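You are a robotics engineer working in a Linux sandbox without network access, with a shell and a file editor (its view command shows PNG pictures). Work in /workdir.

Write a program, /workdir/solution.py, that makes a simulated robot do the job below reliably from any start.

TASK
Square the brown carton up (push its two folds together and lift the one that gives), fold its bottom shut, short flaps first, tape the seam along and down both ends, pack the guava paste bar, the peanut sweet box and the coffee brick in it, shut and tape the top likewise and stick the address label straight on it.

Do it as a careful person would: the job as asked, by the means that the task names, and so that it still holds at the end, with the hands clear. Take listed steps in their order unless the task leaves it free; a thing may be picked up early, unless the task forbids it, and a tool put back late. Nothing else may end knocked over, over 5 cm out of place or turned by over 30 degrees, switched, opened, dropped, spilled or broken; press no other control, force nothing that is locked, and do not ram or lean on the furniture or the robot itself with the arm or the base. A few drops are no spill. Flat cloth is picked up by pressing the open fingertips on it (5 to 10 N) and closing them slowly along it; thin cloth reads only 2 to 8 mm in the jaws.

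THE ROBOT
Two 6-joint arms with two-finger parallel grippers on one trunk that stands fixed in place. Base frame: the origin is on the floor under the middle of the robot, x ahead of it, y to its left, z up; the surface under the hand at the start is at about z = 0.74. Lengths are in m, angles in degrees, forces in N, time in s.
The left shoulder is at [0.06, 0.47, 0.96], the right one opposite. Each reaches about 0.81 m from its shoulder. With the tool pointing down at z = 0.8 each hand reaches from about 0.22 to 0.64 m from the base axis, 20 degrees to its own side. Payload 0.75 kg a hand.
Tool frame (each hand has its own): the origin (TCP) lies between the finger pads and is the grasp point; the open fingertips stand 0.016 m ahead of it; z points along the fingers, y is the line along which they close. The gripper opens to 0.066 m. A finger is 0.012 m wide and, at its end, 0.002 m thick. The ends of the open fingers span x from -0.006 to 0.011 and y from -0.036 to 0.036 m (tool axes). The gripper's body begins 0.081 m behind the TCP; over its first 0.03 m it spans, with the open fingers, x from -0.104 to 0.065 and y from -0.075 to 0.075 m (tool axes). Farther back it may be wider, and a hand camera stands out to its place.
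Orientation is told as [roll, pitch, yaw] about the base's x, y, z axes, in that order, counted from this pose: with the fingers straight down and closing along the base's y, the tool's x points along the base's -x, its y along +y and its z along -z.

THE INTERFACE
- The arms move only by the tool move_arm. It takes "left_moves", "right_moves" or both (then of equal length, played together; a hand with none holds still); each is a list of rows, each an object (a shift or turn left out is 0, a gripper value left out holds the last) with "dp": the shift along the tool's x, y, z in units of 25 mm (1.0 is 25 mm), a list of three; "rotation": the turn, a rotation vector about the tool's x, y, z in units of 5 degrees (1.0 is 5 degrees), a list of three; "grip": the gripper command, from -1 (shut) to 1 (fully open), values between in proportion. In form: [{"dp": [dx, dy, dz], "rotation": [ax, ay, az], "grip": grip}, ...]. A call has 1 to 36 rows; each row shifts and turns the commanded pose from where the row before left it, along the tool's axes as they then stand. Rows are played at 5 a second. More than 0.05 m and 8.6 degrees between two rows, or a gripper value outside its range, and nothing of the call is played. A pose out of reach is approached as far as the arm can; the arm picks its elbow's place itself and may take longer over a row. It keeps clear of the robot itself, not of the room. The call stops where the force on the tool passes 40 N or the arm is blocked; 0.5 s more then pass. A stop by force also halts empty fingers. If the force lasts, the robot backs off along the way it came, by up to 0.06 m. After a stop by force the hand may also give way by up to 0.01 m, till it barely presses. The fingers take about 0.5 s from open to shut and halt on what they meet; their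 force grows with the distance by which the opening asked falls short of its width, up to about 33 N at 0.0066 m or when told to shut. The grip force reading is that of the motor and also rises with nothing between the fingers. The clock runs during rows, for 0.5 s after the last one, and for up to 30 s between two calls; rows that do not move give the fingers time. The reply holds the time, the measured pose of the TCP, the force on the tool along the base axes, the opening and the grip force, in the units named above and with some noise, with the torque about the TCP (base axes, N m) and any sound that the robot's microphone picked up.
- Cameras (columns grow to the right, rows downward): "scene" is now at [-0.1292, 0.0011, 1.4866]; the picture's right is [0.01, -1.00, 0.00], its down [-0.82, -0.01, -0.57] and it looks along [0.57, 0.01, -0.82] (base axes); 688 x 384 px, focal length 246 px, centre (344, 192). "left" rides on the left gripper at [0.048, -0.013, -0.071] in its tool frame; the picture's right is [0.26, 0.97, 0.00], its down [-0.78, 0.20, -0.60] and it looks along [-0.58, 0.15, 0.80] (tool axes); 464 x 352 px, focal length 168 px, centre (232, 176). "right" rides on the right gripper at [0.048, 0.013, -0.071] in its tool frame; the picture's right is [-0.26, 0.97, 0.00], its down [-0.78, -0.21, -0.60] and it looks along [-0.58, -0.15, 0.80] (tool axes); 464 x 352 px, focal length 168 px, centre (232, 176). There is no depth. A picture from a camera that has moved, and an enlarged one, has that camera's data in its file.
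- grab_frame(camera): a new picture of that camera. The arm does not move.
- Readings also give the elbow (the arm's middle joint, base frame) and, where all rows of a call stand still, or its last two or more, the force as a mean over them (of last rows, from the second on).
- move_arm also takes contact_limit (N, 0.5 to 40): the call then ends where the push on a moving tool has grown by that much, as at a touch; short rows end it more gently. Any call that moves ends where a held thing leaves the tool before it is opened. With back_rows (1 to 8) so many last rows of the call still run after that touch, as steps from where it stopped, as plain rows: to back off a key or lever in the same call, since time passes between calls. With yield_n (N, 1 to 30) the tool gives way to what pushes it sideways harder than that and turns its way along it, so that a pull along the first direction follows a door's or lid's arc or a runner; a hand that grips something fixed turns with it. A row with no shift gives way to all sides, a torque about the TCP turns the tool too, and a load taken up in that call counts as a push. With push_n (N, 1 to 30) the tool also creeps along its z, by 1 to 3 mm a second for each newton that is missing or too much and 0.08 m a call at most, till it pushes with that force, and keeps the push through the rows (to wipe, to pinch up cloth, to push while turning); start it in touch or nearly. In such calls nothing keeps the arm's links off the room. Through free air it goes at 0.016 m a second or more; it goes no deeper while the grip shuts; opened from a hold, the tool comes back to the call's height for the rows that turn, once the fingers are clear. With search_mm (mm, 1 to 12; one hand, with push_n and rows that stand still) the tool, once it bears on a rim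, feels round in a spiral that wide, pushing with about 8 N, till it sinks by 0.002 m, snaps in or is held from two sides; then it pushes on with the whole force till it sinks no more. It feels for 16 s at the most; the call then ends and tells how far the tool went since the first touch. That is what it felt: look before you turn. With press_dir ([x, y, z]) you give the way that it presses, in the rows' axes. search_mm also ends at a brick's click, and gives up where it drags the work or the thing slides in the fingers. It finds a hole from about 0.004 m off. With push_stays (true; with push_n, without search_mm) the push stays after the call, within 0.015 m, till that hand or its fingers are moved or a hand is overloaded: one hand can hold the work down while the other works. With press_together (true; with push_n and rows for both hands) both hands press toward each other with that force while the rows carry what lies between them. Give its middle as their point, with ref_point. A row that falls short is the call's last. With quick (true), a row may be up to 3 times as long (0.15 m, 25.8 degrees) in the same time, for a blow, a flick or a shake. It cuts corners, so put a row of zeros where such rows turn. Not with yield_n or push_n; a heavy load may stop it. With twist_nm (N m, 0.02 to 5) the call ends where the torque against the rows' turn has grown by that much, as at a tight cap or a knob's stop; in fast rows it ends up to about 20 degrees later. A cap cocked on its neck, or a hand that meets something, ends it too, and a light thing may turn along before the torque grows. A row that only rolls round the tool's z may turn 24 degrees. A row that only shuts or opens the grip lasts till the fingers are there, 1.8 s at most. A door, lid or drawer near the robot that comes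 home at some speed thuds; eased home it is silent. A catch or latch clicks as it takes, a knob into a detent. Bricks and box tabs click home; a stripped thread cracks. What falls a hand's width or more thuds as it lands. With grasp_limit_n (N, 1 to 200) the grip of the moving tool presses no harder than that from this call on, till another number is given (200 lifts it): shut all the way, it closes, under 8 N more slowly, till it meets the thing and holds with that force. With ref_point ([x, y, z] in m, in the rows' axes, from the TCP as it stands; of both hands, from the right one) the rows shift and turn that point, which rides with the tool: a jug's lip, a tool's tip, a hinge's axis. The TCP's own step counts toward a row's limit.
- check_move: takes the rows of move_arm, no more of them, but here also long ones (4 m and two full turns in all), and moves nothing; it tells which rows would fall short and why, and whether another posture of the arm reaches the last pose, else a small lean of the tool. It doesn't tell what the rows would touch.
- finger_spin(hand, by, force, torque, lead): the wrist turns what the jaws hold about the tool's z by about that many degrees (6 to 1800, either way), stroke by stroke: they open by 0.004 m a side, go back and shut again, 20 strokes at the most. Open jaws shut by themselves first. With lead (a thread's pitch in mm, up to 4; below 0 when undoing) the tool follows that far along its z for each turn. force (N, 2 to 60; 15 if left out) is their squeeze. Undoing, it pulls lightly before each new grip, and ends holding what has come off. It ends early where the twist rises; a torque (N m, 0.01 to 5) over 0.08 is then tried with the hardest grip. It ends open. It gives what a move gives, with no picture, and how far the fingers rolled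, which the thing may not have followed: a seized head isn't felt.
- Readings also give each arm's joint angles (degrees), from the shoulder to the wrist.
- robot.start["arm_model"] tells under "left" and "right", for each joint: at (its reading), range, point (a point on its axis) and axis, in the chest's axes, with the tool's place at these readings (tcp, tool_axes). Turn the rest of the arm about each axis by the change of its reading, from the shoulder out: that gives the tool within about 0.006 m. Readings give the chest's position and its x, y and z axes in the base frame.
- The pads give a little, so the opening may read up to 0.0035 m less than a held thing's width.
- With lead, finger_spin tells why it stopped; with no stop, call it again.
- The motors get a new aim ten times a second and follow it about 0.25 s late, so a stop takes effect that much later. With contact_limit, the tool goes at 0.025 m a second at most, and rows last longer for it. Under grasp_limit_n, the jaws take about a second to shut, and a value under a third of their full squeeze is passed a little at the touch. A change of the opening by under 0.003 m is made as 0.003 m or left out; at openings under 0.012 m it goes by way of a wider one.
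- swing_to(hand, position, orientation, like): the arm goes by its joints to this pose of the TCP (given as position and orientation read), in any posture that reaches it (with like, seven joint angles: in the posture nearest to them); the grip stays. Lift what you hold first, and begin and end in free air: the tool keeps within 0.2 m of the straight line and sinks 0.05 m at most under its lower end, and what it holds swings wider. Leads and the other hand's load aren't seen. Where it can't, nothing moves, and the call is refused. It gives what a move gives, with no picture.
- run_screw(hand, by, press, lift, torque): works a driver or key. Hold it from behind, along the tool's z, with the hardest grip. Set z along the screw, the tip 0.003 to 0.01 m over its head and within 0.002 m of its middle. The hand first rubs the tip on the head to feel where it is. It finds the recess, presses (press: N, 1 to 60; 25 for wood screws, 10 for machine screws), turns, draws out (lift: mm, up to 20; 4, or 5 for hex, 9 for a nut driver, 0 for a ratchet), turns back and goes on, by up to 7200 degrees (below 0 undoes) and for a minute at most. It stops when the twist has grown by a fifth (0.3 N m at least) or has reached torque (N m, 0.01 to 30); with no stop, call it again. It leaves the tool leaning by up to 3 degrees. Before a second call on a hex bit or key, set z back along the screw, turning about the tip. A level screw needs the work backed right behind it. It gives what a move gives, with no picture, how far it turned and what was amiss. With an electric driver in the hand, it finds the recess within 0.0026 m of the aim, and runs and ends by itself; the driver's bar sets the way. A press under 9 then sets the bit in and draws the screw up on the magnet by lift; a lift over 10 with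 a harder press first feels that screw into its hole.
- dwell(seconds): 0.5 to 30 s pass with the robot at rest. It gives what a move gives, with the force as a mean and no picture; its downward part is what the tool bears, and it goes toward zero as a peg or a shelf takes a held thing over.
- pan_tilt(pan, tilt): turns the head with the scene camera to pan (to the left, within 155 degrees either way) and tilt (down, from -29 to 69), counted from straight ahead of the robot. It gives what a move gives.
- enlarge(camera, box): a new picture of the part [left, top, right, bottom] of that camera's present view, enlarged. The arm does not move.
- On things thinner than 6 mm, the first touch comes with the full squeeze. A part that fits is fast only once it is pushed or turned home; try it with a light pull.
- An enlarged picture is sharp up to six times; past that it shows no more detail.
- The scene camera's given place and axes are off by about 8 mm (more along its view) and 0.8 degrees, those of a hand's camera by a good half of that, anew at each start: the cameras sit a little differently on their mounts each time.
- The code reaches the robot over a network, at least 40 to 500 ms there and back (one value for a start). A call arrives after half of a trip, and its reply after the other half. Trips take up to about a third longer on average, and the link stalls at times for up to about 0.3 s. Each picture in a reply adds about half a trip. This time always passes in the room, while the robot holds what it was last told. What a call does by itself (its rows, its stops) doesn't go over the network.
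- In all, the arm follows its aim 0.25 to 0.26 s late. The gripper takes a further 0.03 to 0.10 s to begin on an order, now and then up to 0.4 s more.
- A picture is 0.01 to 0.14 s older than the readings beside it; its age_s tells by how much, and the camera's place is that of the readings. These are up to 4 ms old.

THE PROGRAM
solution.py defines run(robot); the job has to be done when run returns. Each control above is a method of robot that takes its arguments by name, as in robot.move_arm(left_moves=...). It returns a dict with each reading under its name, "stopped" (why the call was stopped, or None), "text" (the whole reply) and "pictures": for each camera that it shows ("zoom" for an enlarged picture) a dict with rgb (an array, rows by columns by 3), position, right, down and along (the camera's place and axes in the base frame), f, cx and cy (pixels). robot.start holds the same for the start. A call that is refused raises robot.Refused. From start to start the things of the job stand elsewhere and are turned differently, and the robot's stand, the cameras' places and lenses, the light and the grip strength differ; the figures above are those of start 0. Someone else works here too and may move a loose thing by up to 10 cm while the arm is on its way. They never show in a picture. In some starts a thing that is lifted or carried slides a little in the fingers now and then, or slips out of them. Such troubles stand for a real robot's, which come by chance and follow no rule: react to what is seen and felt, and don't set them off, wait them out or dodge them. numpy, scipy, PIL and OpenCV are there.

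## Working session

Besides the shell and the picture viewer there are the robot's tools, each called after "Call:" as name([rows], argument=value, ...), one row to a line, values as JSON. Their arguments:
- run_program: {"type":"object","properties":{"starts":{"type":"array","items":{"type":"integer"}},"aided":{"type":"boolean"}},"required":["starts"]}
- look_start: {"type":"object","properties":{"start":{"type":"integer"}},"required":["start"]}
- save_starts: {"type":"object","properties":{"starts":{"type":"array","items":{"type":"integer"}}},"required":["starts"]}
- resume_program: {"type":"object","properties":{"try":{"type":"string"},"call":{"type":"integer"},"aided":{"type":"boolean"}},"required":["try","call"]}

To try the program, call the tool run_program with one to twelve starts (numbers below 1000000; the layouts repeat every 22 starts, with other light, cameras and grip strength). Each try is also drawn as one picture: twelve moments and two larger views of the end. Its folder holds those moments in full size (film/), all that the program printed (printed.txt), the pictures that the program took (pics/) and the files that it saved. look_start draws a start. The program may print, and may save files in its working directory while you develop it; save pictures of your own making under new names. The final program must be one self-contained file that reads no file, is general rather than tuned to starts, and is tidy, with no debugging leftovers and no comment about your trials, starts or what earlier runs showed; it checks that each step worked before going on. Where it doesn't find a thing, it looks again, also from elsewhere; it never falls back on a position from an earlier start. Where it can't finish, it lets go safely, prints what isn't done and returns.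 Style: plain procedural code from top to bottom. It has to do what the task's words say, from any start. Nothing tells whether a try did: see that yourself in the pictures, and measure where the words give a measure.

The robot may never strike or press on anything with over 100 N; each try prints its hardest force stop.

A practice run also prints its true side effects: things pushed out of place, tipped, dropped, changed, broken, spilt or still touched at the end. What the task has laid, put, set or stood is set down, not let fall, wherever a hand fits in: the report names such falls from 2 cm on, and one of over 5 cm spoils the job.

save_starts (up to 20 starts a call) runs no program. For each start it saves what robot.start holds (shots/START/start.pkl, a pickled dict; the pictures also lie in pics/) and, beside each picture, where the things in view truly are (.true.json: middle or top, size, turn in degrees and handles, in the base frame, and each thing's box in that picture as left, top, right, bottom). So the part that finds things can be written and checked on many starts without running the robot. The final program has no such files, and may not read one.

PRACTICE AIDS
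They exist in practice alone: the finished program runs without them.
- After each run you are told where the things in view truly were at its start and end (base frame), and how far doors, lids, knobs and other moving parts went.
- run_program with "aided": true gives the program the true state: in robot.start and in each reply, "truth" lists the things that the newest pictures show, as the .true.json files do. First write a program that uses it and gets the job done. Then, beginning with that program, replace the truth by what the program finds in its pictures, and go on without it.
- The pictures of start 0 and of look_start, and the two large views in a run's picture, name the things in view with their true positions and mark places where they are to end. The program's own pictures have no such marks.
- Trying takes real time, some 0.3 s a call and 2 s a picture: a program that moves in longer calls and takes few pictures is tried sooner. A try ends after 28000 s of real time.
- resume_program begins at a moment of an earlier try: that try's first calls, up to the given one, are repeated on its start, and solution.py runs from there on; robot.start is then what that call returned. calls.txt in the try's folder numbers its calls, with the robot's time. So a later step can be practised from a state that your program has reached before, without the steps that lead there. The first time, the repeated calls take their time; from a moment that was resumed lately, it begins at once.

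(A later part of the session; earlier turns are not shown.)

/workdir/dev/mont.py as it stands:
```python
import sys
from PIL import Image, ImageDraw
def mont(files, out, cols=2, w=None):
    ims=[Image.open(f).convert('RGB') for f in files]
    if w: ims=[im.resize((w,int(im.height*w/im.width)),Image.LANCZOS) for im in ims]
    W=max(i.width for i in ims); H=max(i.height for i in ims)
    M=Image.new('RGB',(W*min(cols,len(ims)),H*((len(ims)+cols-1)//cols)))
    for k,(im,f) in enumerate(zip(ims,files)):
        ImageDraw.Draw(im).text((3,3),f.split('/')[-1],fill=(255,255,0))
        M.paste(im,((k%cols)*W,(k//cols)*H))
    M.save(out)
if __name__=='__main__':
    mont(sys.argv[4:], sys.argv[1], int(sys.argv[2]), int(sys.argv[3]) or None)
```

```bash
cd /workdir/dev; ls; wc -l *.py
```

```text
core.py
dbg.py
e1.py
e10.py
e11.py
e12.py
e13.py
e2.py
e3.py
e4.py
e5.py
e6.py
e7.py
e8.py
e9.py
fit1.py
fit2.py
fit3.py
g1.py
g2.py
g3.py
g4.py
gl.py
k1.py
k2.py
last.sh
lib0.py
lib1.py
mont.py
rect.py
sq.py
tr.py
  290 core.py
   39 dbg.py
   23 e1.py
    7 e10.py
   31 e11.py
   16 e12.py
   17 e13.py
   20 e2.py
   24 e3.py
   25 e4.py
   24 e5.py
   24 e6.py
   19 e7.py
   43 e8.py
   24 e9.py
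   25 fit1.py
   19 fit2.py
   27 fit3.py
   22 g1.py
   18 g2.py
   20 g3.py
   15 g4.py
   10 gl.py
   11 k1.py
   23 k2.py
   25 lib0.py
  117 lib1.py
   13 mont.py
   22 rect.py
   87 sq.py
    4 tr.py
 1084 total
```

```bash
cd /workdir/dev; cat core.py dbg.py
```

```text
import re
import numpy as np
import cv2
from scipy.spatial.transform import Rotation as Rot

X, Y, Z = np.eye(3)
DOWN = np.diag([-1.0, 1.0, -1.0])
HANDS = ('left', 'right')
SHOULDER = {'left': np.array([0.06, 0.47, 0.96]), 'right': np.array([0.06, -0.47, 0.96])}
TABLE = 0.74
TIP = 0.0155
STIFFNESS = np.array([78.0, 750.0, 700.0, 33.0, 110.0, 8.0])
S = {}


class Trouble(Exception):
    """A step could not be done."""


# ---------------------------------------------------------------- geometry

def V(*a):
    return np.array(a, float)


def unit(v):
    return np.asarray(v, float) / np.linalg.norm(v)


def rot(axis, deg):
    return cv2.Rodrigues(unit(axis) * np.radians(deg))[0]


def rotvec(R):
    return Rot.from_matrix(R).as_rotvec(degrees=True)


def wrap(a, period=360.0):
    return (a + period / 2) % period - period / 2


def heading(v):
    return np.degrees(np.arctan2(v[1], v[0]))


def along(deg):
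    return V(np.cos(np.radians(deg)), np.sin(np.radians(deg)), 0)


def frame(z, y):
    """Tool axes with the fingers along z, closing as nearly as may be along y."""
    z = unit(z)
    y = unit(y - z * (z @ y))
    return np.stack([np.cross(y, z), y, z], 1)


def aim(azimuth, tilt, roll=0.0):
    """Tool axes with the fingers tilted from straight down toward the azimuth."""
    return rot(Z, azimuth) @ rot(Y, -tilt) @ DOWN @ rot(Z, roll)


def tip(p, R):
    """The pose that puts the middle of the fingertips at p."""
    return p - TIP * R[:, 2], R


def between(a, b, t):
    return a[0] + (b[0] - a[0]) * t, a[1] @ Rot.from_rotvec(rotvec(a[1].T @ b[1]) * t, degrees=True).as_matrix()


def forward(h, q):
    """Pose of the TCP at the joint angles q."""
    R, p = rot(Z, q[0]) @ rot(Y, q[1]), SHOULDER[h]
    p = p + R @ V(0.06, 0, 0.3)
    R = R @ rot(Y, q[2])
    p = p + 0.3 * R[:, 2]
    R = R @ rot(Z, q[3]) @ rot(Y, q[4]) @ rot(Z, q[5])
    return p + 0.2 * R[:, 2], R


def joints(h, pose, near=np.zeros(6)):
    """Joint angles for a pose, with the wrist in the posture nearest to `near`."""
    p, R = pose
    w = p - 0.2 * R[:, 2] - SHOULDER[h]
    d = np.clip(np.linalg.norm(w), 0.05, 0.6055)
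    lift = np.degrees(np.arctan2(np.hypot(w[0], w[1]), w[2]))
    upper = lift - np.degrees(np.arccos((0.0036 + d * d) / (0.61188 * d)))
    lower = lift + np.degrees(np.arccos((d * d - 0.0036) / (0.6 * d)))
    M = (rot(Z, heading(w)) @ rot(Y, lower)).T @ R
    bend, a = np.degrees(np.arccos(np.clip(M[2, 2], -1, 1))), heading(M[:, 2])
    if abs(wrap(a - near[3])) > 90:
        a, bend = a + 180, -bend
    a = near[3] + wrap(a - near[3])
    roll = heading(((rot(Z, a) @ rot(Y, bend)).T @ M)[:, 0])
    return V(heading(w), upper - 11.31, lower - upper + 11.31, a, bend, near[5] + wrap(roll - near[5]))


def margin(h, pose, near=np.zeros(6)):
    """Degrees that the tightest joint has to spare at a pose."""
    q = joints(h, pose, near)
    return min(68 - q[1], q[2] - 24, 165 - q[2], 172 - abs(q[3]), 123 - q[4], q[4] + 100, 172 - abs(q[5]))


# ---------------------------------------------------------------- arms

def take(reply):
    if 'left_position' in reply:
        S['r'] = reply
    note(reply)
    return reply


def now(h):
    r = S['r']
    return V(*r[h + '_position']), Rot.from_euler('xyz', r[h + '_orientation'], degrees=True).as_matrix() @ DOWN


def force(h):
    return V(*S['r'][h + '_force'])


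def width(h):
    return S['r'][h + '_gripper_width']


def read_joints(h):
    q = np.delete(S['r'][h + '_joint angles'], 2) * (V(-1, 1, 1, -1, 1, -1) if h == 'left' else 1)
    return joints(h, now(h), q)


def torques(h, q, push):
    """Joint torques with which the fingertips push with the given force."""
    R, p, axes, points = np.eye(3), SHOULDER[h], [], []
    for axis, angle, link in zip((Z, Y, Y, Z, Y, Z), q, (0 * Z, V(0.06, 0, 0.3), 0.3 * Z, 0 * Z, (0.2 + TIP) * Z, 0 * Z)):
        axes.append(R @ axis)
        points.append(p)
        R = R @ rot(axis, angle)
        p = p + R @ link
    return np.cross(axes, p - np.array(points)) @ push


def lead(h, q):
    """What the command has to lie beyond the joint angles q, for sag, friction and the push asked."""
    upper, hand = 0.306 * np.sin(np.radians(q[1] + 11.3)), 0.15 * np.sin(np.radians(q[1] + q[2] + q[4]))
    drag = V(0.15, 0.52 + 1.6 * max(upper, 0), 0.52, 0.22, 0.27, 0.25)
    sag = V(0, -0.45 - 3.3 * upper - 1.9 * hand, -0.4, 0, -0.15 - 1.6 * hand, 0)
    return drag * S['slip'][h] + sag + S['bias'][h] + np.degrees(torques(h, q, S['push'][h]) / STIFFNESS)


def adopt(h):
    """Take the place where the hand is for the place where it should be."""
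    S['goal'][h], S['q'][h] = now(h), read_joints(h)


def settle(h, push):
    """Start afresh from the readings, knowing only with what force the hand pushes."""
    adopt(h)
    S['push'][h] = push
    S['cmd'][h] = forward(h, S['q'][h] + lead(h, S['q'][h]))[0], S['cmd'][h][1]


def begin(robot):
    S.update(robot=robot, goal={}, q={}, cmd={}, slip={}, bias={}, push={}, drifted=set(HANDS))
    take(robot.start)
    for h in HANDS:
        S['slip'][h], S['bias'][h], S['push'][h] = np.zeros(6), np.zeros(6), np.zeros(3)
        adopt(h)
        S['cmd'][h] = forward(h, S['q'][h] + lead(h, S['q'][h]))


def commands(paths, push):
    """For each row, the pose to send to each hand, so that it passes its path with the push asked."""
    count = len(next(iter(paths.values())))
    steps = {h: (f - S['push'][h]) / count for h, f in push.items()}
    sent = [{h: S['cmd'][h] for h in paths}]
    for k in range(count):
        row, last = {}, sent[-1]
        for h, path in paths.items():
            q = joints(h, path[k], S['q'][h])
            check_reach(h, path[k], q)
            S['push'][h] = S['push'][h] + steps.get(h, 0)
            S['slip'][h] = np.clip(S['slip'][h] + (q - S['q'][h]) / 0.2, -1, 1)
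            S['q'][h], S['goal'][h], row[h] = q, path[k], forward(h, q + lead(h, q))
        n = 1 + int(max(max(np.linalg.norm(row[h][0] - last[h][0]) / 0.048,
                            np.linalg.norm(rotvec(last[h][1].T @ row[h][1])) / 8.4) for h in paths))
        sent += [{h: between(last[h], row[h], (i + 1) / n) for h in paths} for i in range(n)]
    return sent


def play(paths, grips, push=None, **options):
    """Play poses at five a second, easing over to the push asked. Returns why it was cut short, or None."""
    everything = commands(paths, push or {})
    for first in range(0, len(everything) - 1, 36):
        sent, rows = everything[first:first + 37], {}
        for h in paths:
            rows[h + '_moves'] = [{'dp': (a[h][1].T @ (b[h][0] - a[h][0]) / 0.025).tolist(),
                                   'rotation': (rotvec(a[h][1].T @ b[h][1]) / 5).tolist(),
                                   **({'grip': float(grips[h])} if h in grips else {})} for a, b in zip(sent, sent[1:])]
        reply = take(S['robot'].move_arm(**rows, **options))
        S['cmd'].update(sent[-1])
        why = reply['stopped'] or next((key for key in reply if 'out of reach' in key), None)
        if why or 'push_n' in options:
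            S['drifted'] |= set(paths)
        if why:
            said(why)
            row = re.search(r'row (\d+)', why)
            for h in paths:
                adopt(h)
                S['push'][h] = np.zeros(3)
                if not reply['stopped']:
                    S['cmd'][h] = forward(h, S['q'][h] + lead(h, S['q'][h]))
                elif row and "row's line" in why:
                    k = min(int(row.group(1)), len(sent) - 1)
                    (a, _), (b, R) = sent[k - 1][h], sent[k][h]
                    S['cmd'][h] = a + (b - a) * ((now(h)[0] - a) @ (b - a)) / ((b - a) @ (b - a) + 1e-9), R
                else:
                    S['cmd'][h] = now(h)
            return why
    return None


def move(left=None, right=None, speed=0.18, turn=35, grips=None, hold=0, **options):
    """Move one or both hands in straight lines through a pose or a list of poses."""
    ways = {h: w if isinstance(w, list) else [w] for h, w in zip(HANDS, (left, right)) if w is not None}
    paths, last = {h: [] for h in ways}, dict(S['goal'])
    for k in range(max(len(w) for w in ways.values())):
        goal = {h: w[min(k, len(w) - 1)] for h, w in ways.items()}
        n = max(max(np.linalg.norm(goal[h][0] - last[h][0]) / speed,
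                    np.linalg.norm(rotvec(last[h][1].T @ goal[h][1])) / turn) for h in ways)
        n = max(1, int(np.ceil(5 * n - 1e-6)))
        for h in ways:
            paths[h] += [between(last[h], goal[h], (i + 1) / n) for i in range(n)]
        last.update(goal)
    return play({h: paths[h] + [last[h]] * hold for h in ways}, grips or {}, **options)


def go(h, way, grip=None, push=None, **options):
    return move(**{h: way}, grips=None if grip is None else {h: grip}, push=None if push is None else {h: push}, **options)


def shift(h, d, **options):
    return go(h, (S['goal'][h][0] + d, S['goal'][h][1]), **options)


def grip(h, value, **options):
    return play({h: [S['goal'][h]]}, {h: value}, **options)


def touch(h, d, limit=9):
    """Move on along d until something is felt. Returns whether it was."""
    return shift(h, d, speed=0.02, contact_limit=limit) is not None


def learn(*hands):
    """In free air: learn by how much the joints miss their aim, and allow for it from now on."""
    for h in hands:
        p, R = now(h)
        if h in S['drifted']:
            S['drifted'].discard(h)
            S['cmd'][h], p = (S['cmd'][h][0] - lag(h), S['cmd'][h][1]), S['goal'][h][0]
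        miss = S['q'][h] - joints(h, (p, R), S['q'][h])
        if abs(S['q'][h][4]) < 15:
            miss[5], miss[3] = miss[5] + miss[3], 0
        S['bias'][h] = np.clip(S['bias'][h] + miss, -5, 5)


def lag(h):
    """From where the hand is to where it should be."""
    return S['goal'][h][0] - now(h)[0]


# ---------------------------------------------------------------- cameras

def project(P, p):
    d = np.asarray(p, float) - P['position']
    z = d @ P['along']
    return np.stack([P['cx'] + P['f'] * (d @ P['right']) / z, P['cy'] + P['f'] * (d @ P['down']) / z], -1)


def picture(camera):
    return take(S['robot'].grab_frame(camera=camera))['pictures'][camera]


def zoom(camera, P, p, times):
    """An enlarged picture round the point p; P is the camera's whole view."""
    size = V(*P['rgb'].shape[1::-1])
    half = size / times / 2
    c = np.clip(project(P, p), half, size - half)
    return take(S['robot'].enlarge(camera=camera, box=[*map(float, c - half), *map(float, c + half)]))['pictures']['zoom']

import json
np.set_printoptions(precision=4, suppress=True, linewidth=200)
T = {}
def note(r):
    for t in r.get('truth', []): T[t['name'].replace('brown carton ', '')] = dict(t, at=S['r']['clock'])
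def said(why):
    S['stops'] = S.get('stops', 0) + ('40 N' in why or 'reach' in why or 'blocked' in why or 'passed its' in why)
    if S['stops'] > 3: raise SystemExit('too many stops')
    if 'touch' not in why and 'grown' not in why and 'changed' not in why: print('  stop:', re.sub(r'stopped in |the force on the tool |; the commanded.*| by as much as was asked|\(the readings.*?\)', '', why))
def check_reach(h, pose, q):
    if margin(h, pose, q) < -3 and S.get('warned') != S['r']['clock']: print('  !reach', h, pose[0], q.round()); S['warned'] = S['r']['clock']
def snap(name, p=(0.42, 0.03, 0.85), k=3, cam='scene'):
    if cam == 'scene' and 'P' not in S: S['P'] = picture(cam)
    P = picture(cam) if k == 1 else zoom(cam, S['P'] if cam == 'scene' else picture(cam), p, k)
    keep(name, P); return P
def plain(v):
    if isinstance(v, dict): return {k: plain(x) for k, x in v.items()}
    if isinstance(v, (list, tuple)): return [plain(x) for x in v]
    return v.tolist() if isinstance(v, (np.ndarray, np.generic)) else v
def keep(name, P, **extra):
    S['n'] = S.get('n', 0) + 1
    cv2.imwrite('s%02d_%s.png' % (S['n'], name), P['rgb'][..., ::-1])
    json.dump(plain({k: v for k, v in P.items() if k != 'rgb'} | {'truth': T, 'extra': extra, 'r': {k: v for k, v in S['r'].items() if k.startswith(('left', 'right', 'clock'))}}), open('s%02d_%s.json' % (S['n'], name), 'w'))
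def sh(tag, *hs, a=False):
    t = ' '.join('|%s %s lag %s F%s' % (h[0], ' '.join('%.0f' % (1000*x) for x in now(h)[0]), ','.join('%.0f' % (1000*x) for x in lag(h)), ','.join('%.0f' % x for x in force(h))) + (' w%.1f' % (1000*width(h)) if 0.001 < width(h) < 0.064 else '') for h in hs)
    print('%s %.0fs %s %s' % (tag, S['r']['clock'], t, angles() if a else ''))
def angles():
    if not T: return ''
    return ' '.join('%s=%.0f' % (''.join(w[0] for w in k.split()), t['now']) for k, t in sorted(T.items(), key=lambda kv: kv[0].split()[::-1]) if 'now' in t and t['at'] == S['r']['clock'] and abs(t['now']) > 0.9 and k != 'back wall') + ''.join(' %s%s %s' % (k[:2], [round(1000*x) for x in T[k].get('top', T[k].get('centre'))], T[k].get('yaw','')) for k in ([k for k in ('inside','brown carton','back wall') if k in T and T[k]['at'] == S['r']['clock']][:1]))
def lowest(h):
    p, R = now(h); w = width(h) / 2 + 0.002
    return min((p + R @ V(x, y, TIP))[2] for x in (-0.006, 0.006) for y in (-w, w))
LOG = []
def rec(tag=''):
    LOG.append(plain({'tag': tag, **{h: {'qc': joints(h, S['cmd'][h], S['q'][h]), 'qg': S['q'][h], 'qm': joints(h, now(h), S['q'][h]), 'w': S['r'][h + '_force'] + S['r'][h + '_moment']} for h in HANDS}}))
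    json.dump(LOG, open('log.json', 'w'))
def carton_truth():
    u = along(T['inside']['yaw'] + 90)
    return V(*T['inside']['top'][:2], 0.74) + 0.045 * u, u, np.cross(Z, u)
```

```bash
cd /workdir/dev; cat sq.py; echo ------; cat e13.py; echo -----; cat last.sh
```

```text
# ---------------------------------------------------------------- squaring

def stop_pose(c, yaw, tilt, out=0.0, up=0.0):
    """The left hand's shut fingers against the left fold of the lying carton."""
    u = along(yaw)
    return tip(c + (0.124 + out) * along(yaw + 90) + (0.002 + up) * Z, frame(rot(u, -tilt) @ -Z, u))


def hook_pose(c, yaw, angle, out=0.0, up=0.0):
    """The right hand's open jaws at the right fold, when that is raised by the angle."""
    u, v = along(yaw), along(yaw + 90)
    roll, tilt, lean, under = (np.interp(angle, (0, 14, 55, 90), k) for k in (
        (-75, -75, 0, 0), (20, 20, 28, 28), (-5, -5, 10, 15), (0.012, 0.012, 0.028, 0.031)))
    R = rot(Z, yaw + roll) @ rot(X, tilt) @ DOWN @ rot(Y, -lean)
    fold = c - 0.12 * v + 0.0035 * Z + 0.17 * rot(u, -angle) @ -v
    inward = np.interp(angle, (14, 55, 65, 90, 125), (-0.005, 0.014, 0.01, -0.0035, -0.024))
    return tip(fold + (0.0035 - under + up) * Z + (inward - out) * v + 0.034 * R[:, 1], R)


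def square(c, yaw):
    def squeeze(f, left, right):
        return {'left': -f * along(yaw + 90) - left * Z, 'right': f * along(yaw + 90) - right * Z}
    move(left=[stop_pose(c, yaw, 15, 0.014, z) for z in (0.1, 0.04)], right=[hook_pose(c, yaw, 2, 0.012, z) for z in (0.1, 0.04)],
         grips={'left': -1, 'right': 1})
    move(stop_pose(c, yaw, 15, 0.014, 0.02), hook_pose(c, yaw, 2, 0.012, 0.02), speed=0.04)
    learn(*HANDS)
    move(stop_pose(c, yaw, 15, 0.014, 0.004), hook_pose(c, yaw, 2, 0.012, 0.004), speed=0.04, push_n=4, hold=5)
    move(stop_pose(c, yaw, 27, 0, 0.004), hook_pose(c, yaw, 2, 0, 0.004), speed=0.02, push_n=4, push=squeeze(4, 0, 0), hold=2)
    move(stop_pose(c, yaw, 27, 0, 0.004), hook_pose(c, yaw, 2, 0, 0.004), push=squeeze(18, 2, 0), hold=4)
    start, goal = (c, yaw), V(0.42, 0.0, TABLE)
    for angle, f, t in ((7, 18, 0), (14, 18, 0), (24, 14, 0), (36, 11, 0.1), (50, 10, 0.3), (62, 9, 0.7), (72, 8, 1)):
        c, yaw = start[0] + t * (goal - start[0]), start[1] * (1 - t)
        move(stop_pose(c, yaw, 27 + 25 * t, 0.002 * t, 0.004 + 0.008 * t), hook_pose(c, yaw, angle, 0, 0.004), speed=0.07, push=squeeze(f, 2 - 2 * t, 0))
        angle>70 and sh('arc%d'%angle,*HANDS,a=True)
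        if angle==14 and T['left wall']['now']<6: raise SystemExit
    move(stop_pose(c, yaw, 55, 0.002, 0.015), hook_pose(c, yaw, 90), speed=0.06, push=squeeze(5, 0, 2))
    R = S['goal']['right'][1]
    go('right', S['goal']['right'], push_n=13, press_dir=list(R.T @ -Z), hold=7); sh('press',*HANDS,a=True)
    go('left', [stop_pose(c, yaw, 50, 0.02, 0.07), stop_pose(c, yaw, 40, 0.15, 0.15)], push=0 * Z)
    if T['left wall']['now']<70: raise SystemExit
    p, R = now('right')
    settle('right', -13 * Z)
    finger = p + R @ V(0, 0.034, TIP)
    def leaning(angle, tilt):
        R = rot(X, tilt) @ DOWN @ rot(Y, -20)
        return tip(finger + 0.17 * (rot(X, -angle) @ -Y - Z) - 0.034 * R[:, 1], R)
    go('right', [leaning(95, 18), leaning(104, 8)], push_n=12, speed=0.04); sh('104','right',a=True)
    settle('right', -11 * Z)
    go('right', [leaning(a, 8) for a in (111, 118, 125, 132)], speed=0.05, push=-3 * Z, hold=30); sh('125','right',a=True)
    go('right', [leaning(a, 8) for a in (115, 105, 95)], speed=0.05, push=0 * Z); sh('back','right',a=True)
    shift('right', V(0, -0.02, 0.06), push=0 * Z); sh('free','right',a=True)
    if not 65<T['left wall']['now']<105: raise SystemExit


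# ---------------------------------------------------------------- turning the carton over

def clamp_pose(side, middle, axis, spread, slant, reach):
    """A hand's open fingertips on the wall that lies `reach` from the middle, side by side along `spread`."""
    R = rot(spread, side * slant) @ frame(-side * axis, side * spread)
    return tip(middle + side * (reach + 0.003 * abs(np.sin(np.radians(slant)))) * axis, R)


def together(way, squeeze=8, **options):
    return move(**{h: [w[h] for w in way] for h in HANDS}, push_n=squeeze, press_together=True, **options)


def stand(c, yaw, angle):
    def hands(middle, yaw, pitch, slants, reach=0.1235):
        Q = rot(Z, yaw) @ rot(Y, pitch)
        return {h: clamp_pose(side, middle, Q @ Y, Q @ X, slant, reach) for h, side, slant in zip(HANDS, (1, -1), slants)}
    m = c + 0.0035 * Z + 0.085 * rot(along(yaw), -angle) @ -along(yaw + 90)
    move(**hands(m + 0.08 * Z, yaw, 0, (30, 30), 0.17), grips={'left': 0.8, 'right': 0.8})
    move(**hands(m, yaw, 0, (30, 30), 0.145)); learn(*HANDS)
    together([hands(m, yaw, 0, (30, 30))], speed=0.04, hold=10); sh('clamp',*HANDS,a=True)
    high = V(0.43, 0, TABLE + 0.19)
    together([hands(high, 0, 0, (25, 5))], speed=0.08); sh('high',*HANDS,a=True)
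    if T['inside']['top'][2]<0.88: raise SystemExit
    together([hands(high, 0, p, (20, 0)) for p in (30, 60, 90)], turn=30); sh('pitched',*HANDS,a=True); snap('pitched')
    together([hands(high, y, 90, (20 + 35 * y / 65, -55 * y / 65)) for y in (16, 32, 48, 65)], speed=0.08)
    sh('yawed',*HANDS,a=True)
    low = V(0.42, 0, TABLE + 0.137)
    together([hands(low, 65, 90, (55, -55))], speed=0.05); sh('low',*HANDS,a=True); snap('low')
    for h, side in zip(HANDS, (1, -1)):
        settle(h, -8 * side * along(155))
    move(**hands(low, 65, 90, (55, -55), 0.14), push={h: 0 * Z for h in HANDS}, speed=0.04)
    move(**{h: (S['goal'][h][0] - 0.08 * S['goal'][h][1][:, 2] + 0.1 * Z, S['goal'][h][1]) for h in HANDS}); sh('free',a=True); snap('stood')
------
def run(robot):
    begin(robot)
    picture('scene'); c,yaw=V(0.404,0,0.74),0
    def hands(m,reach=0.1235,b=0):
        return {h: tip(m+side*reach*Y, rot(Z,side*b)@frame(-side*Y,-side*Z)) for h,side in zip(HANDS,(1,-1))}
    m = c + 0.135 * Z - 0.008*X
    print({h:(joints(h,p,S['q'][h]).round(),p[1][:,0]) for h,p in hands(m).items()})
    move(**hands(m + 0.05 * Z, 0.17), grips={'left': 0.6, 'right': 0.6})
    for f,b in ((8,0),(15,0),(8,40)):
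        move(**hands(m, 0.145,b),hold=2); learn(*HANDS)
        together([hands(m,0.1235,b)],f, speed=0.04, hold=10); sh('clamp',*HANDS,a=True)
        together([hands(m+0.015*Z,0.1235,b)],f, speed=0.03); sh('up',*HANDS,a=True)
        take(robot.dwell(seconds=2)); sh('dwell',a=True)
        snap('up',now('left')[0],6)
        together([hands(m,0.1235,b)],f, speed=0.04)
        for h, side in zip(HANDS, (1, -1)): settle(h, -f * side * Y)
        move(**hands(m, 0.145,b), push={h: 0 * Z for h in HANDS}, speed=0.04)
-----
#!/bin/bash
# last.sh [head-lines] [cols] [width]: print + montage of newest run
d=$(ls -d /workdir/runs/*/ | sort | tail -1); cd $d; echo $d; date +%H:%M
[ "${1:-0}" != 0 ] && head -n $1 printed.txt | cut -c1-200
rm -f /tmp/m.png; ls s[0-9]*.png >/dev/null 2>&1 && python3 /workdir/dev/mont.py /tmp/m.png ${2:-3} ${3:-520} s[0-9]*.png
exit 0
```

```bash
cd /workdir/dev; cat gl.py g2.py g3.py g4.py; cat rect.py mont.py tr.py; ls /workdir /workdir/runs | head -80; ls /workdir/runs/038_start5
```

```text
ROLLER=V(0.1415,-0.0505,0); GRIP=V(-0.047,-0.018,-0.006)
def gun_truth():
    t=T['red tape gun']; return V(*t['centre']), rot(Z,t['yaw'])
def gun_axes(az,psi):
    a=along(az); t=np.cross(Z,a); gx=-Z*np.cos(np.radians(psi))-t*np.sin(np.radians(psi)); return np.stack([gx,np.cross(-a,gx),-a],1)
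def hand(roller,az,psi,al):
    G=gun_axes(az,psi)
    return roller+G@(GRIP-ROLLER), G@rot(Y,-al)@DOWN@rot(Z,180)
def gt():
    t=T['red tape gun']; print('  gun',t['centre'],t['yaw'],t['tilt'],t['handles'], {k:v for k,v in t.items() if k not in ('centre','yaw','tilt','handles','name','size','foot_top_z','box','at')}, [k for k in T if 'tape' in k][1:])
def run(robot):
    begin(robot)
    take(robot.pan_tilt(pan=-10,tilt=45))
    move(right=(V(0.3,-0.3,1.0),DOWN),left=(V(0.35,0.3,1.0),DOWN))
    snap('a',(0.42,-0.25,0.8),3)
    g,G=gun_truth()
    p=g+G@GRIP
    R=G@rot(Y,-20)@DOWN@rot(Z,180)
    go('right',[(p+0.12*Z,G@DOWN@rot(Z,-80)),(p+0.07*Z,R)],grip=0.5); learn('right'); print(S['q']['right'])
    go('right',(p,R),speed=0.06); sh('down','right')
    snap('down',p,4)
    grip('right',-1); sh('shut','right')
    for dz in (0.05,0.1,0.05):
        shift('right',dz*Z,speed=0.06); sh('up','right'); snap('up',now('right')[0],4); gt()
    take(robot.dwell(seconds=3)); picture('scene'); gt()
    go('right',hand(V(0.48,-0.05,0.87),55,22,45),speed=0.1,turn=25); sh('work','right'); print(read_joints('right'))
    snap('work',now('right')[0]-0.08*Z,3); gt()
    snap('held',k=1,cam='right')
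def run(robot):
    begin(robot)
    picture('scene')
    az=55; t=np.cross(Z,along(az)); p=V(0.49,-0.09,0.766)
    RL=aim(-60,25)
    move(left=[tip(V(0.40,0.2,0.82),RL)],right=hand(p+0.04*Z,az,22,47),grips={'left':1}); learn(*HANDS)
    move(left=tip(V(0.40,0.2,0.742),RL),right=hand(p+0.02*Z,az,22,47),speed=0.05); sh('above',*HANDS)
    for dz in (0.012,0.006,0,-0.006):
        go('right',hand(p+dz*Z,az,22,47),speed=0.03); sh('dz','right')
    snap('on',p,6); gt()
    p=p-0.006*Z
    for d in (0.02,0.05,0.1,0.15):
        go('right',hand(p+d*t,az,22,47),speed=0.04); sh('d','right')
    snap('run',p+0.08*t,5); gt()
    p=p+0.15*t
    go('right',hand(p+0.03*Z+0.03*t,az,22,47),speed=0.04); sh('lift','right'); snap('lift',p,6)
    p=p+0.03*Z+0.03*t
    for psi in (0,-15,-30):
        go('right',hand(p,az,psi,47),speed=0.06,turn=15); sh('lean','right'); snap('lean',p,6); print([k for k in S['r'] if 'sound' in k or 'hear' in k], S['r'].get('sound'))
    go('right',hand(p+0.05*Z+0.03*t,az,-20,47),speed=0.04); sh('away','right'); snap('away',p,4); gt()
def run(robot):
    begin(robot)
    picture('scene')
    az=55; t=np.cross(Z,along(az)); 
    RL=aim(-60,25); p=V(0.49,-0.09,0.766)
    move(left=[tip(V(0.40,0.2,0.82),RL)],right=hand(p+0.04*Z,az,22,47),grips={'left':1}); learn(*HANDS)
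    go('left',tip(V(0.40,0.2,0.746),RL),speed=0.05)
    for p,psi in ((V(0.49,-0.09,0.766),22),(V(0.40,-0.09,0.766),-15),(V(0.49,0.0,0.766),50)):
        go('right',hand(p+0.04*Z,az,psi,47))
        for dz in (0,-0.01,-0.025):
            go('right',hand(p+dz*Z,az,psi,47),speed=0.03); sh('dz','right')
        p=p-0.025*Z
        go('right',hand(p+0.08*t,az,psi,47),speed=0.04); sh('d','right'); gt()
        snap('run',p+0.04*t,6)
        go('right',hand(p+0.11*t+0.06*Z,az,psi,47),speed=0.04); sh('lift','right'); snap('lift',p+0.06*t,6)
import json,sys,numpy as np,cv2
def loadP(f):
    P=json.load(open(f.replace('.png','.json'))); P['rgb']=cv2.imread(f)
    for k in ('position','right','down','along'): P[k]=np.array(P[k])
    return P
def project(P,p):
    d=np.asarray(p,float)-P['position']; z=d@P['along']
    return np.stack([P['cx']+P['f']*(d@P['right'])/z,P['cy']+P['f']*(d@P['down'])/z],-1)
def rect(P,o,a,b,ra,rb,res=0.0005,grid=0.02):
    """plane through o; image right = a, image up = b"""
    s=np.arange(ra[0],ra[1],res); t=np.arange(rb[1],rb[0],-res)
    pts=o+s[None,:,None]*a+t[:,None,None]*b
    uv=project(P,pts).astype(np.float32)-0.5
    im=cv2.remap(P['rgb'],uv[...,0],uv[...,1],cv2.INTER_CUBIC)
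    if grid:
        ov=im.copy()
        for g in np.arange(np.ceil(ra[0]/grid)*grid,ra[1],grid):
            x=int(round((g-ra[0])/res)); cv2.line(ov,(x,0),(x,len(t)),(255,255,255),1); cv2.putText(im,'%d'%round(g*1000),(x+1,10),0,0.35,(0,255,255))
        for g in np.arange(np.ceil(rb[0]/grid)*grid,rb[1],grid):
            y=int(round((rb[1]-g)/res)); cv2.line(ov,(0,y),(len(s),y),(255,255,255),1); cv2.putText(im,'%d'%round(g*1000),(0,y-1),0,0.35,(0,255,255))
        im=cv2.addWeighted(im,0.75,ov,0.25,0)
    return im
import sys
from PIL import Image, ImageDraw
def mont(files, out, cols=2, w=None):
    ims=[Image.open(f).convert('RGB') for f in files]
    if w: ims=[im.resize((w,int(im.height*w/im.width)),Image.LANCZOS) for im in ims]
    W=max(i.width for i in ims); H=max(i.height for i in ims)
    M=Image.new('RGB',(W*min(cols,len(ims)),H*((len(ims)+cols-1)//cols)))
    for k,(im,f) in enumerate(zip(ims,files)):
        ImageDraw.Draw(im).text((3,3),f.split('/')[-1],fill=(255,255,0))
        M.paste(im,((k%cols)*W,(k//cols)*H))
    M.save(out)
if __name__=='__main__':
    mont(sys.argv[4:], sys.argv[1], int(sys.argv[2]), int(sys.argv[3]) or None)
import json,numpy as np
def truth(s,cam='scene'):
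    d=json.load(open(f'/workdir/shots/{s}/pics/000_{cam}.true.json')); d=d if isinstance(d,list) else d['things']
    return {t['name']:t for t in d}
/workdir:
dev
pics
runs
shots
solution.py
start0

/workdir/runs:
002_start0
003_start0
004_start0
005_start0
006_start0
007_start5
008_start5
009_start0
009_start5
009_start9
010_start13
011_start5
012_start5
013_start5
014_start5
015_start5
016_start5
017_start5
018_start5
019_start5
019_start8
020_start5
020_start8
021_start5
022_start5
023_start5
024_start0
024_start5
025_start5
026_start5
027_start12
027_start5
028_start5
029_start5
030_start5
031_start5
032_start5
033_start5
034_start5
035_start5
036_start5
037_start5
038_start5
calls.txt
film
film.png
pics
printed.txt
s01_up.json
s01_up.png
s02_up.json
s02_up.png
s03_up.json
s03_up.png
solution.py
```

View /workdir/start0/pics/000_scene.png

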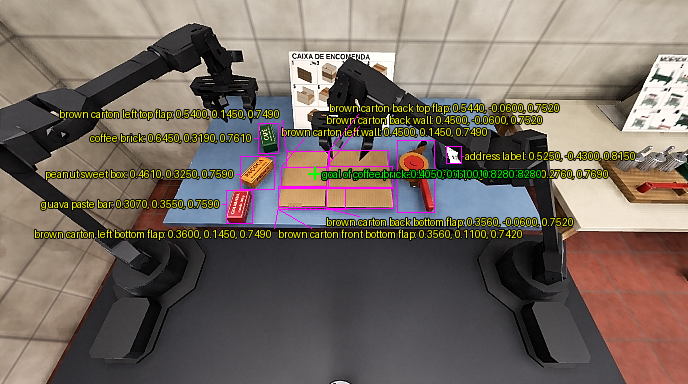

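```bash
cd /workdir; ls pics runs/002_start0 runs/002_start0/pics runs/003_start0 runs/004_start0| head -80; python3 -c "
import json
d=json.load(open('shots/0/pics/000_scene.true.json'))
d=d if isinstance(d,list) else d['things']
for t in d: print(t)
"
```

```text
pics:

runs/002_start0:
calls.txt
film
film.png
pics
printed.txt
solution.py

runs/002_start0/pics:
000_left.json
000_left.png
000_right.json
000_right.png
000_scene.json
000_scene.png
007_scene.json
007_scene.png
008_zoom.json
008_zoom.png
009_zoom.json
009_zoom.png
010_zoom.json
010_zoom.png
011_zoom.json
011_zoom.png
012_zoom.json
012_zoom.png
014_zoom.json
014_zoom.png
017_zoom.json
017_zoom.png
019_zoom.json
019_zoom.png
022_zoom.json
022_zoom.png
024_zoom.json
024_zoom.png

runs/003_start0:
calls.txt
film
film.png
pics
printed.txt
solution.py

runs/004_start0:
calls.txt
film
film.png
pics
printed.txt
solution.py
{'name': 'guava paste bar', 'centre': [0.307, 0.355, 0.759], 'size': [0.11, 0.055, 0.038], 'yaw': 1.0, 'tilt': 0, 'foot_top_z': [0.74, 0.778], 'box': [226, 190, 252, 223]}
{'name': 'brown carton inside', 'top': [0.405, 0.11, 0.828], 'size': [0.228, 0.158], 'yaw': -90.0}
{'name': 'peanut sweet box', 'centre': [0.461, 0.325, 0.759], 'size': [0.125, 0.056, 0.038], 'yaw': -27.0, 'tilt': 0, 'foot_top_z': [0.74, 0.778], 'box': [240, 156, 274, 189]}
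{'name': 'coffee brick', 'centre': [0.645, 0.319, 0.761], 'size': [0.13, 0.057, 0.042], 'yaw': 19.0, 'tilt': 0, 'foot_top_z': [0.74, 0.782], 'box': [258, 123, 278, 153]}
{'name': 'address label', 'centre': [0.525, -0.43, 0.815], 'size': [0.076, 0.114, 0.0], 'yaw': -90.0, 'tilt': 0, 'foot_top_z': [0.814, 0.816], 'box': [446, 146, 461, 163]}
{'name': 'brown carton back bottom flap', 'centre': [0.356, -0.06, 0.752], 'handles': [[0.321, -0.099, 0.752]], 'moves': 'turns', 'axis': [0.0, -1.0, 0.0], 'pivot': [0.399, -0.06, 0.752], 'now': 0.0, 'shut_open': [90.0, 0.0], 'box': [326, 187, 393, 208]}
{'name': 'brown carton front bottom flap', 'centre': [0.356, 0.11, 0.742], 'handles': [[0.321, 0.149, 0.742]], 'moves': 'turns', 'axis': [0.0, 1.0, 0.0], 'pivot': [0.399, 0.11, 0.742], 'now': 0.0, 'shut_open': [90.0, 0.0], 'box': [278, 188, 345, 209]}
{'name': 'brown carton left wall', 'centre': [0.45, 0.145, 0.749], 'moves': 'turns', 'axis': [-1.0, 0.0, 0.0], 'pivot': [0.45, 0.06, 0.75], 'now': 2.0, 'shut_open': [90.0, 0.0], 'box': [281, 167, 328, 187]}
{'name': 'brown carton left bottom flap', 'centre': [0.36, 0.145, 0.749], 'handles': [[0.325, 0.118, 0.75]], 'moves': 'turns', 'axis': [0.0, -1.0, 0.03], 'pivot': [0.403, 0.145, 0.749], 'now': 0.0, 'shut_open': [90.0, 0.0], 'box': [278, 186, 326, 207]}
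{'name': 'brown carton back wall', 'centre': [0.45, -0.06, 0.752], 'moves': 'turns', 'axis': [-1.0, 0.0, 0.0], 'pivot': [0.45, -0.18, 0.75], 'now': 178.0, 'shut_open': [90.0, 0.0], 'box': [326, 166, 392, 188]}
{'name': 'brown carton left top flap', 'centre': [0.54, 0.145, 0.749], 'handles': [[0.575, 0.145, 0.749]], 'moves': 'turns', 'axis': [0.0, 1.0, -0.03], 'pivot': [0.497, 0.145, 0.749], 'now': 0.0, 'shut_open': [90.0, 0.0], 'box': [286, 151, 328, 167]}
{'name': 'brown carton front top flap', 'centre': [0.544, 0.11, 0.742], 'handles': [[0.579, 0.11, 0.742]], 'moves': 'turns', 'axis': [0.0, -1.0, 0.0], 'pivot': [0.501, 0.11, 0.742], 'now': 0.0, 'shut_open': [90.0, 0.0]}
{'name': 'brown carton back top flap', 'centre': [0.544, -0.06, 0.752], 'handles': [[0.579, -0.06, 0.752]], 'moves': 'turns', 'axis': [0.0, 1.0, 0.0], 'pivot': [0.501, -0.06, 0.752], 'now': 0.0, 'shut_open': [90.0, 0.0], 'box': [329, 150, 388, 166]}
{'name': 'red tape gun', 'centre': [0.449, -0.276, 0.769], 'size': [0.307, 0.125, 0.058], 'yaw': 2.0, 'tilt': 0, 'foot_top_z': [0.74, 0.798], 'handles': [[0.356, -0.297, 0.769]], 'box': [397, 140, 434, 212]}
```

```bash
cd /workdir; python3 dev/mont.py /tmp/m.png 4 400 runs/002_start0/pics/0[0-2]*_zoom.png
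```

```text
(no output)
```

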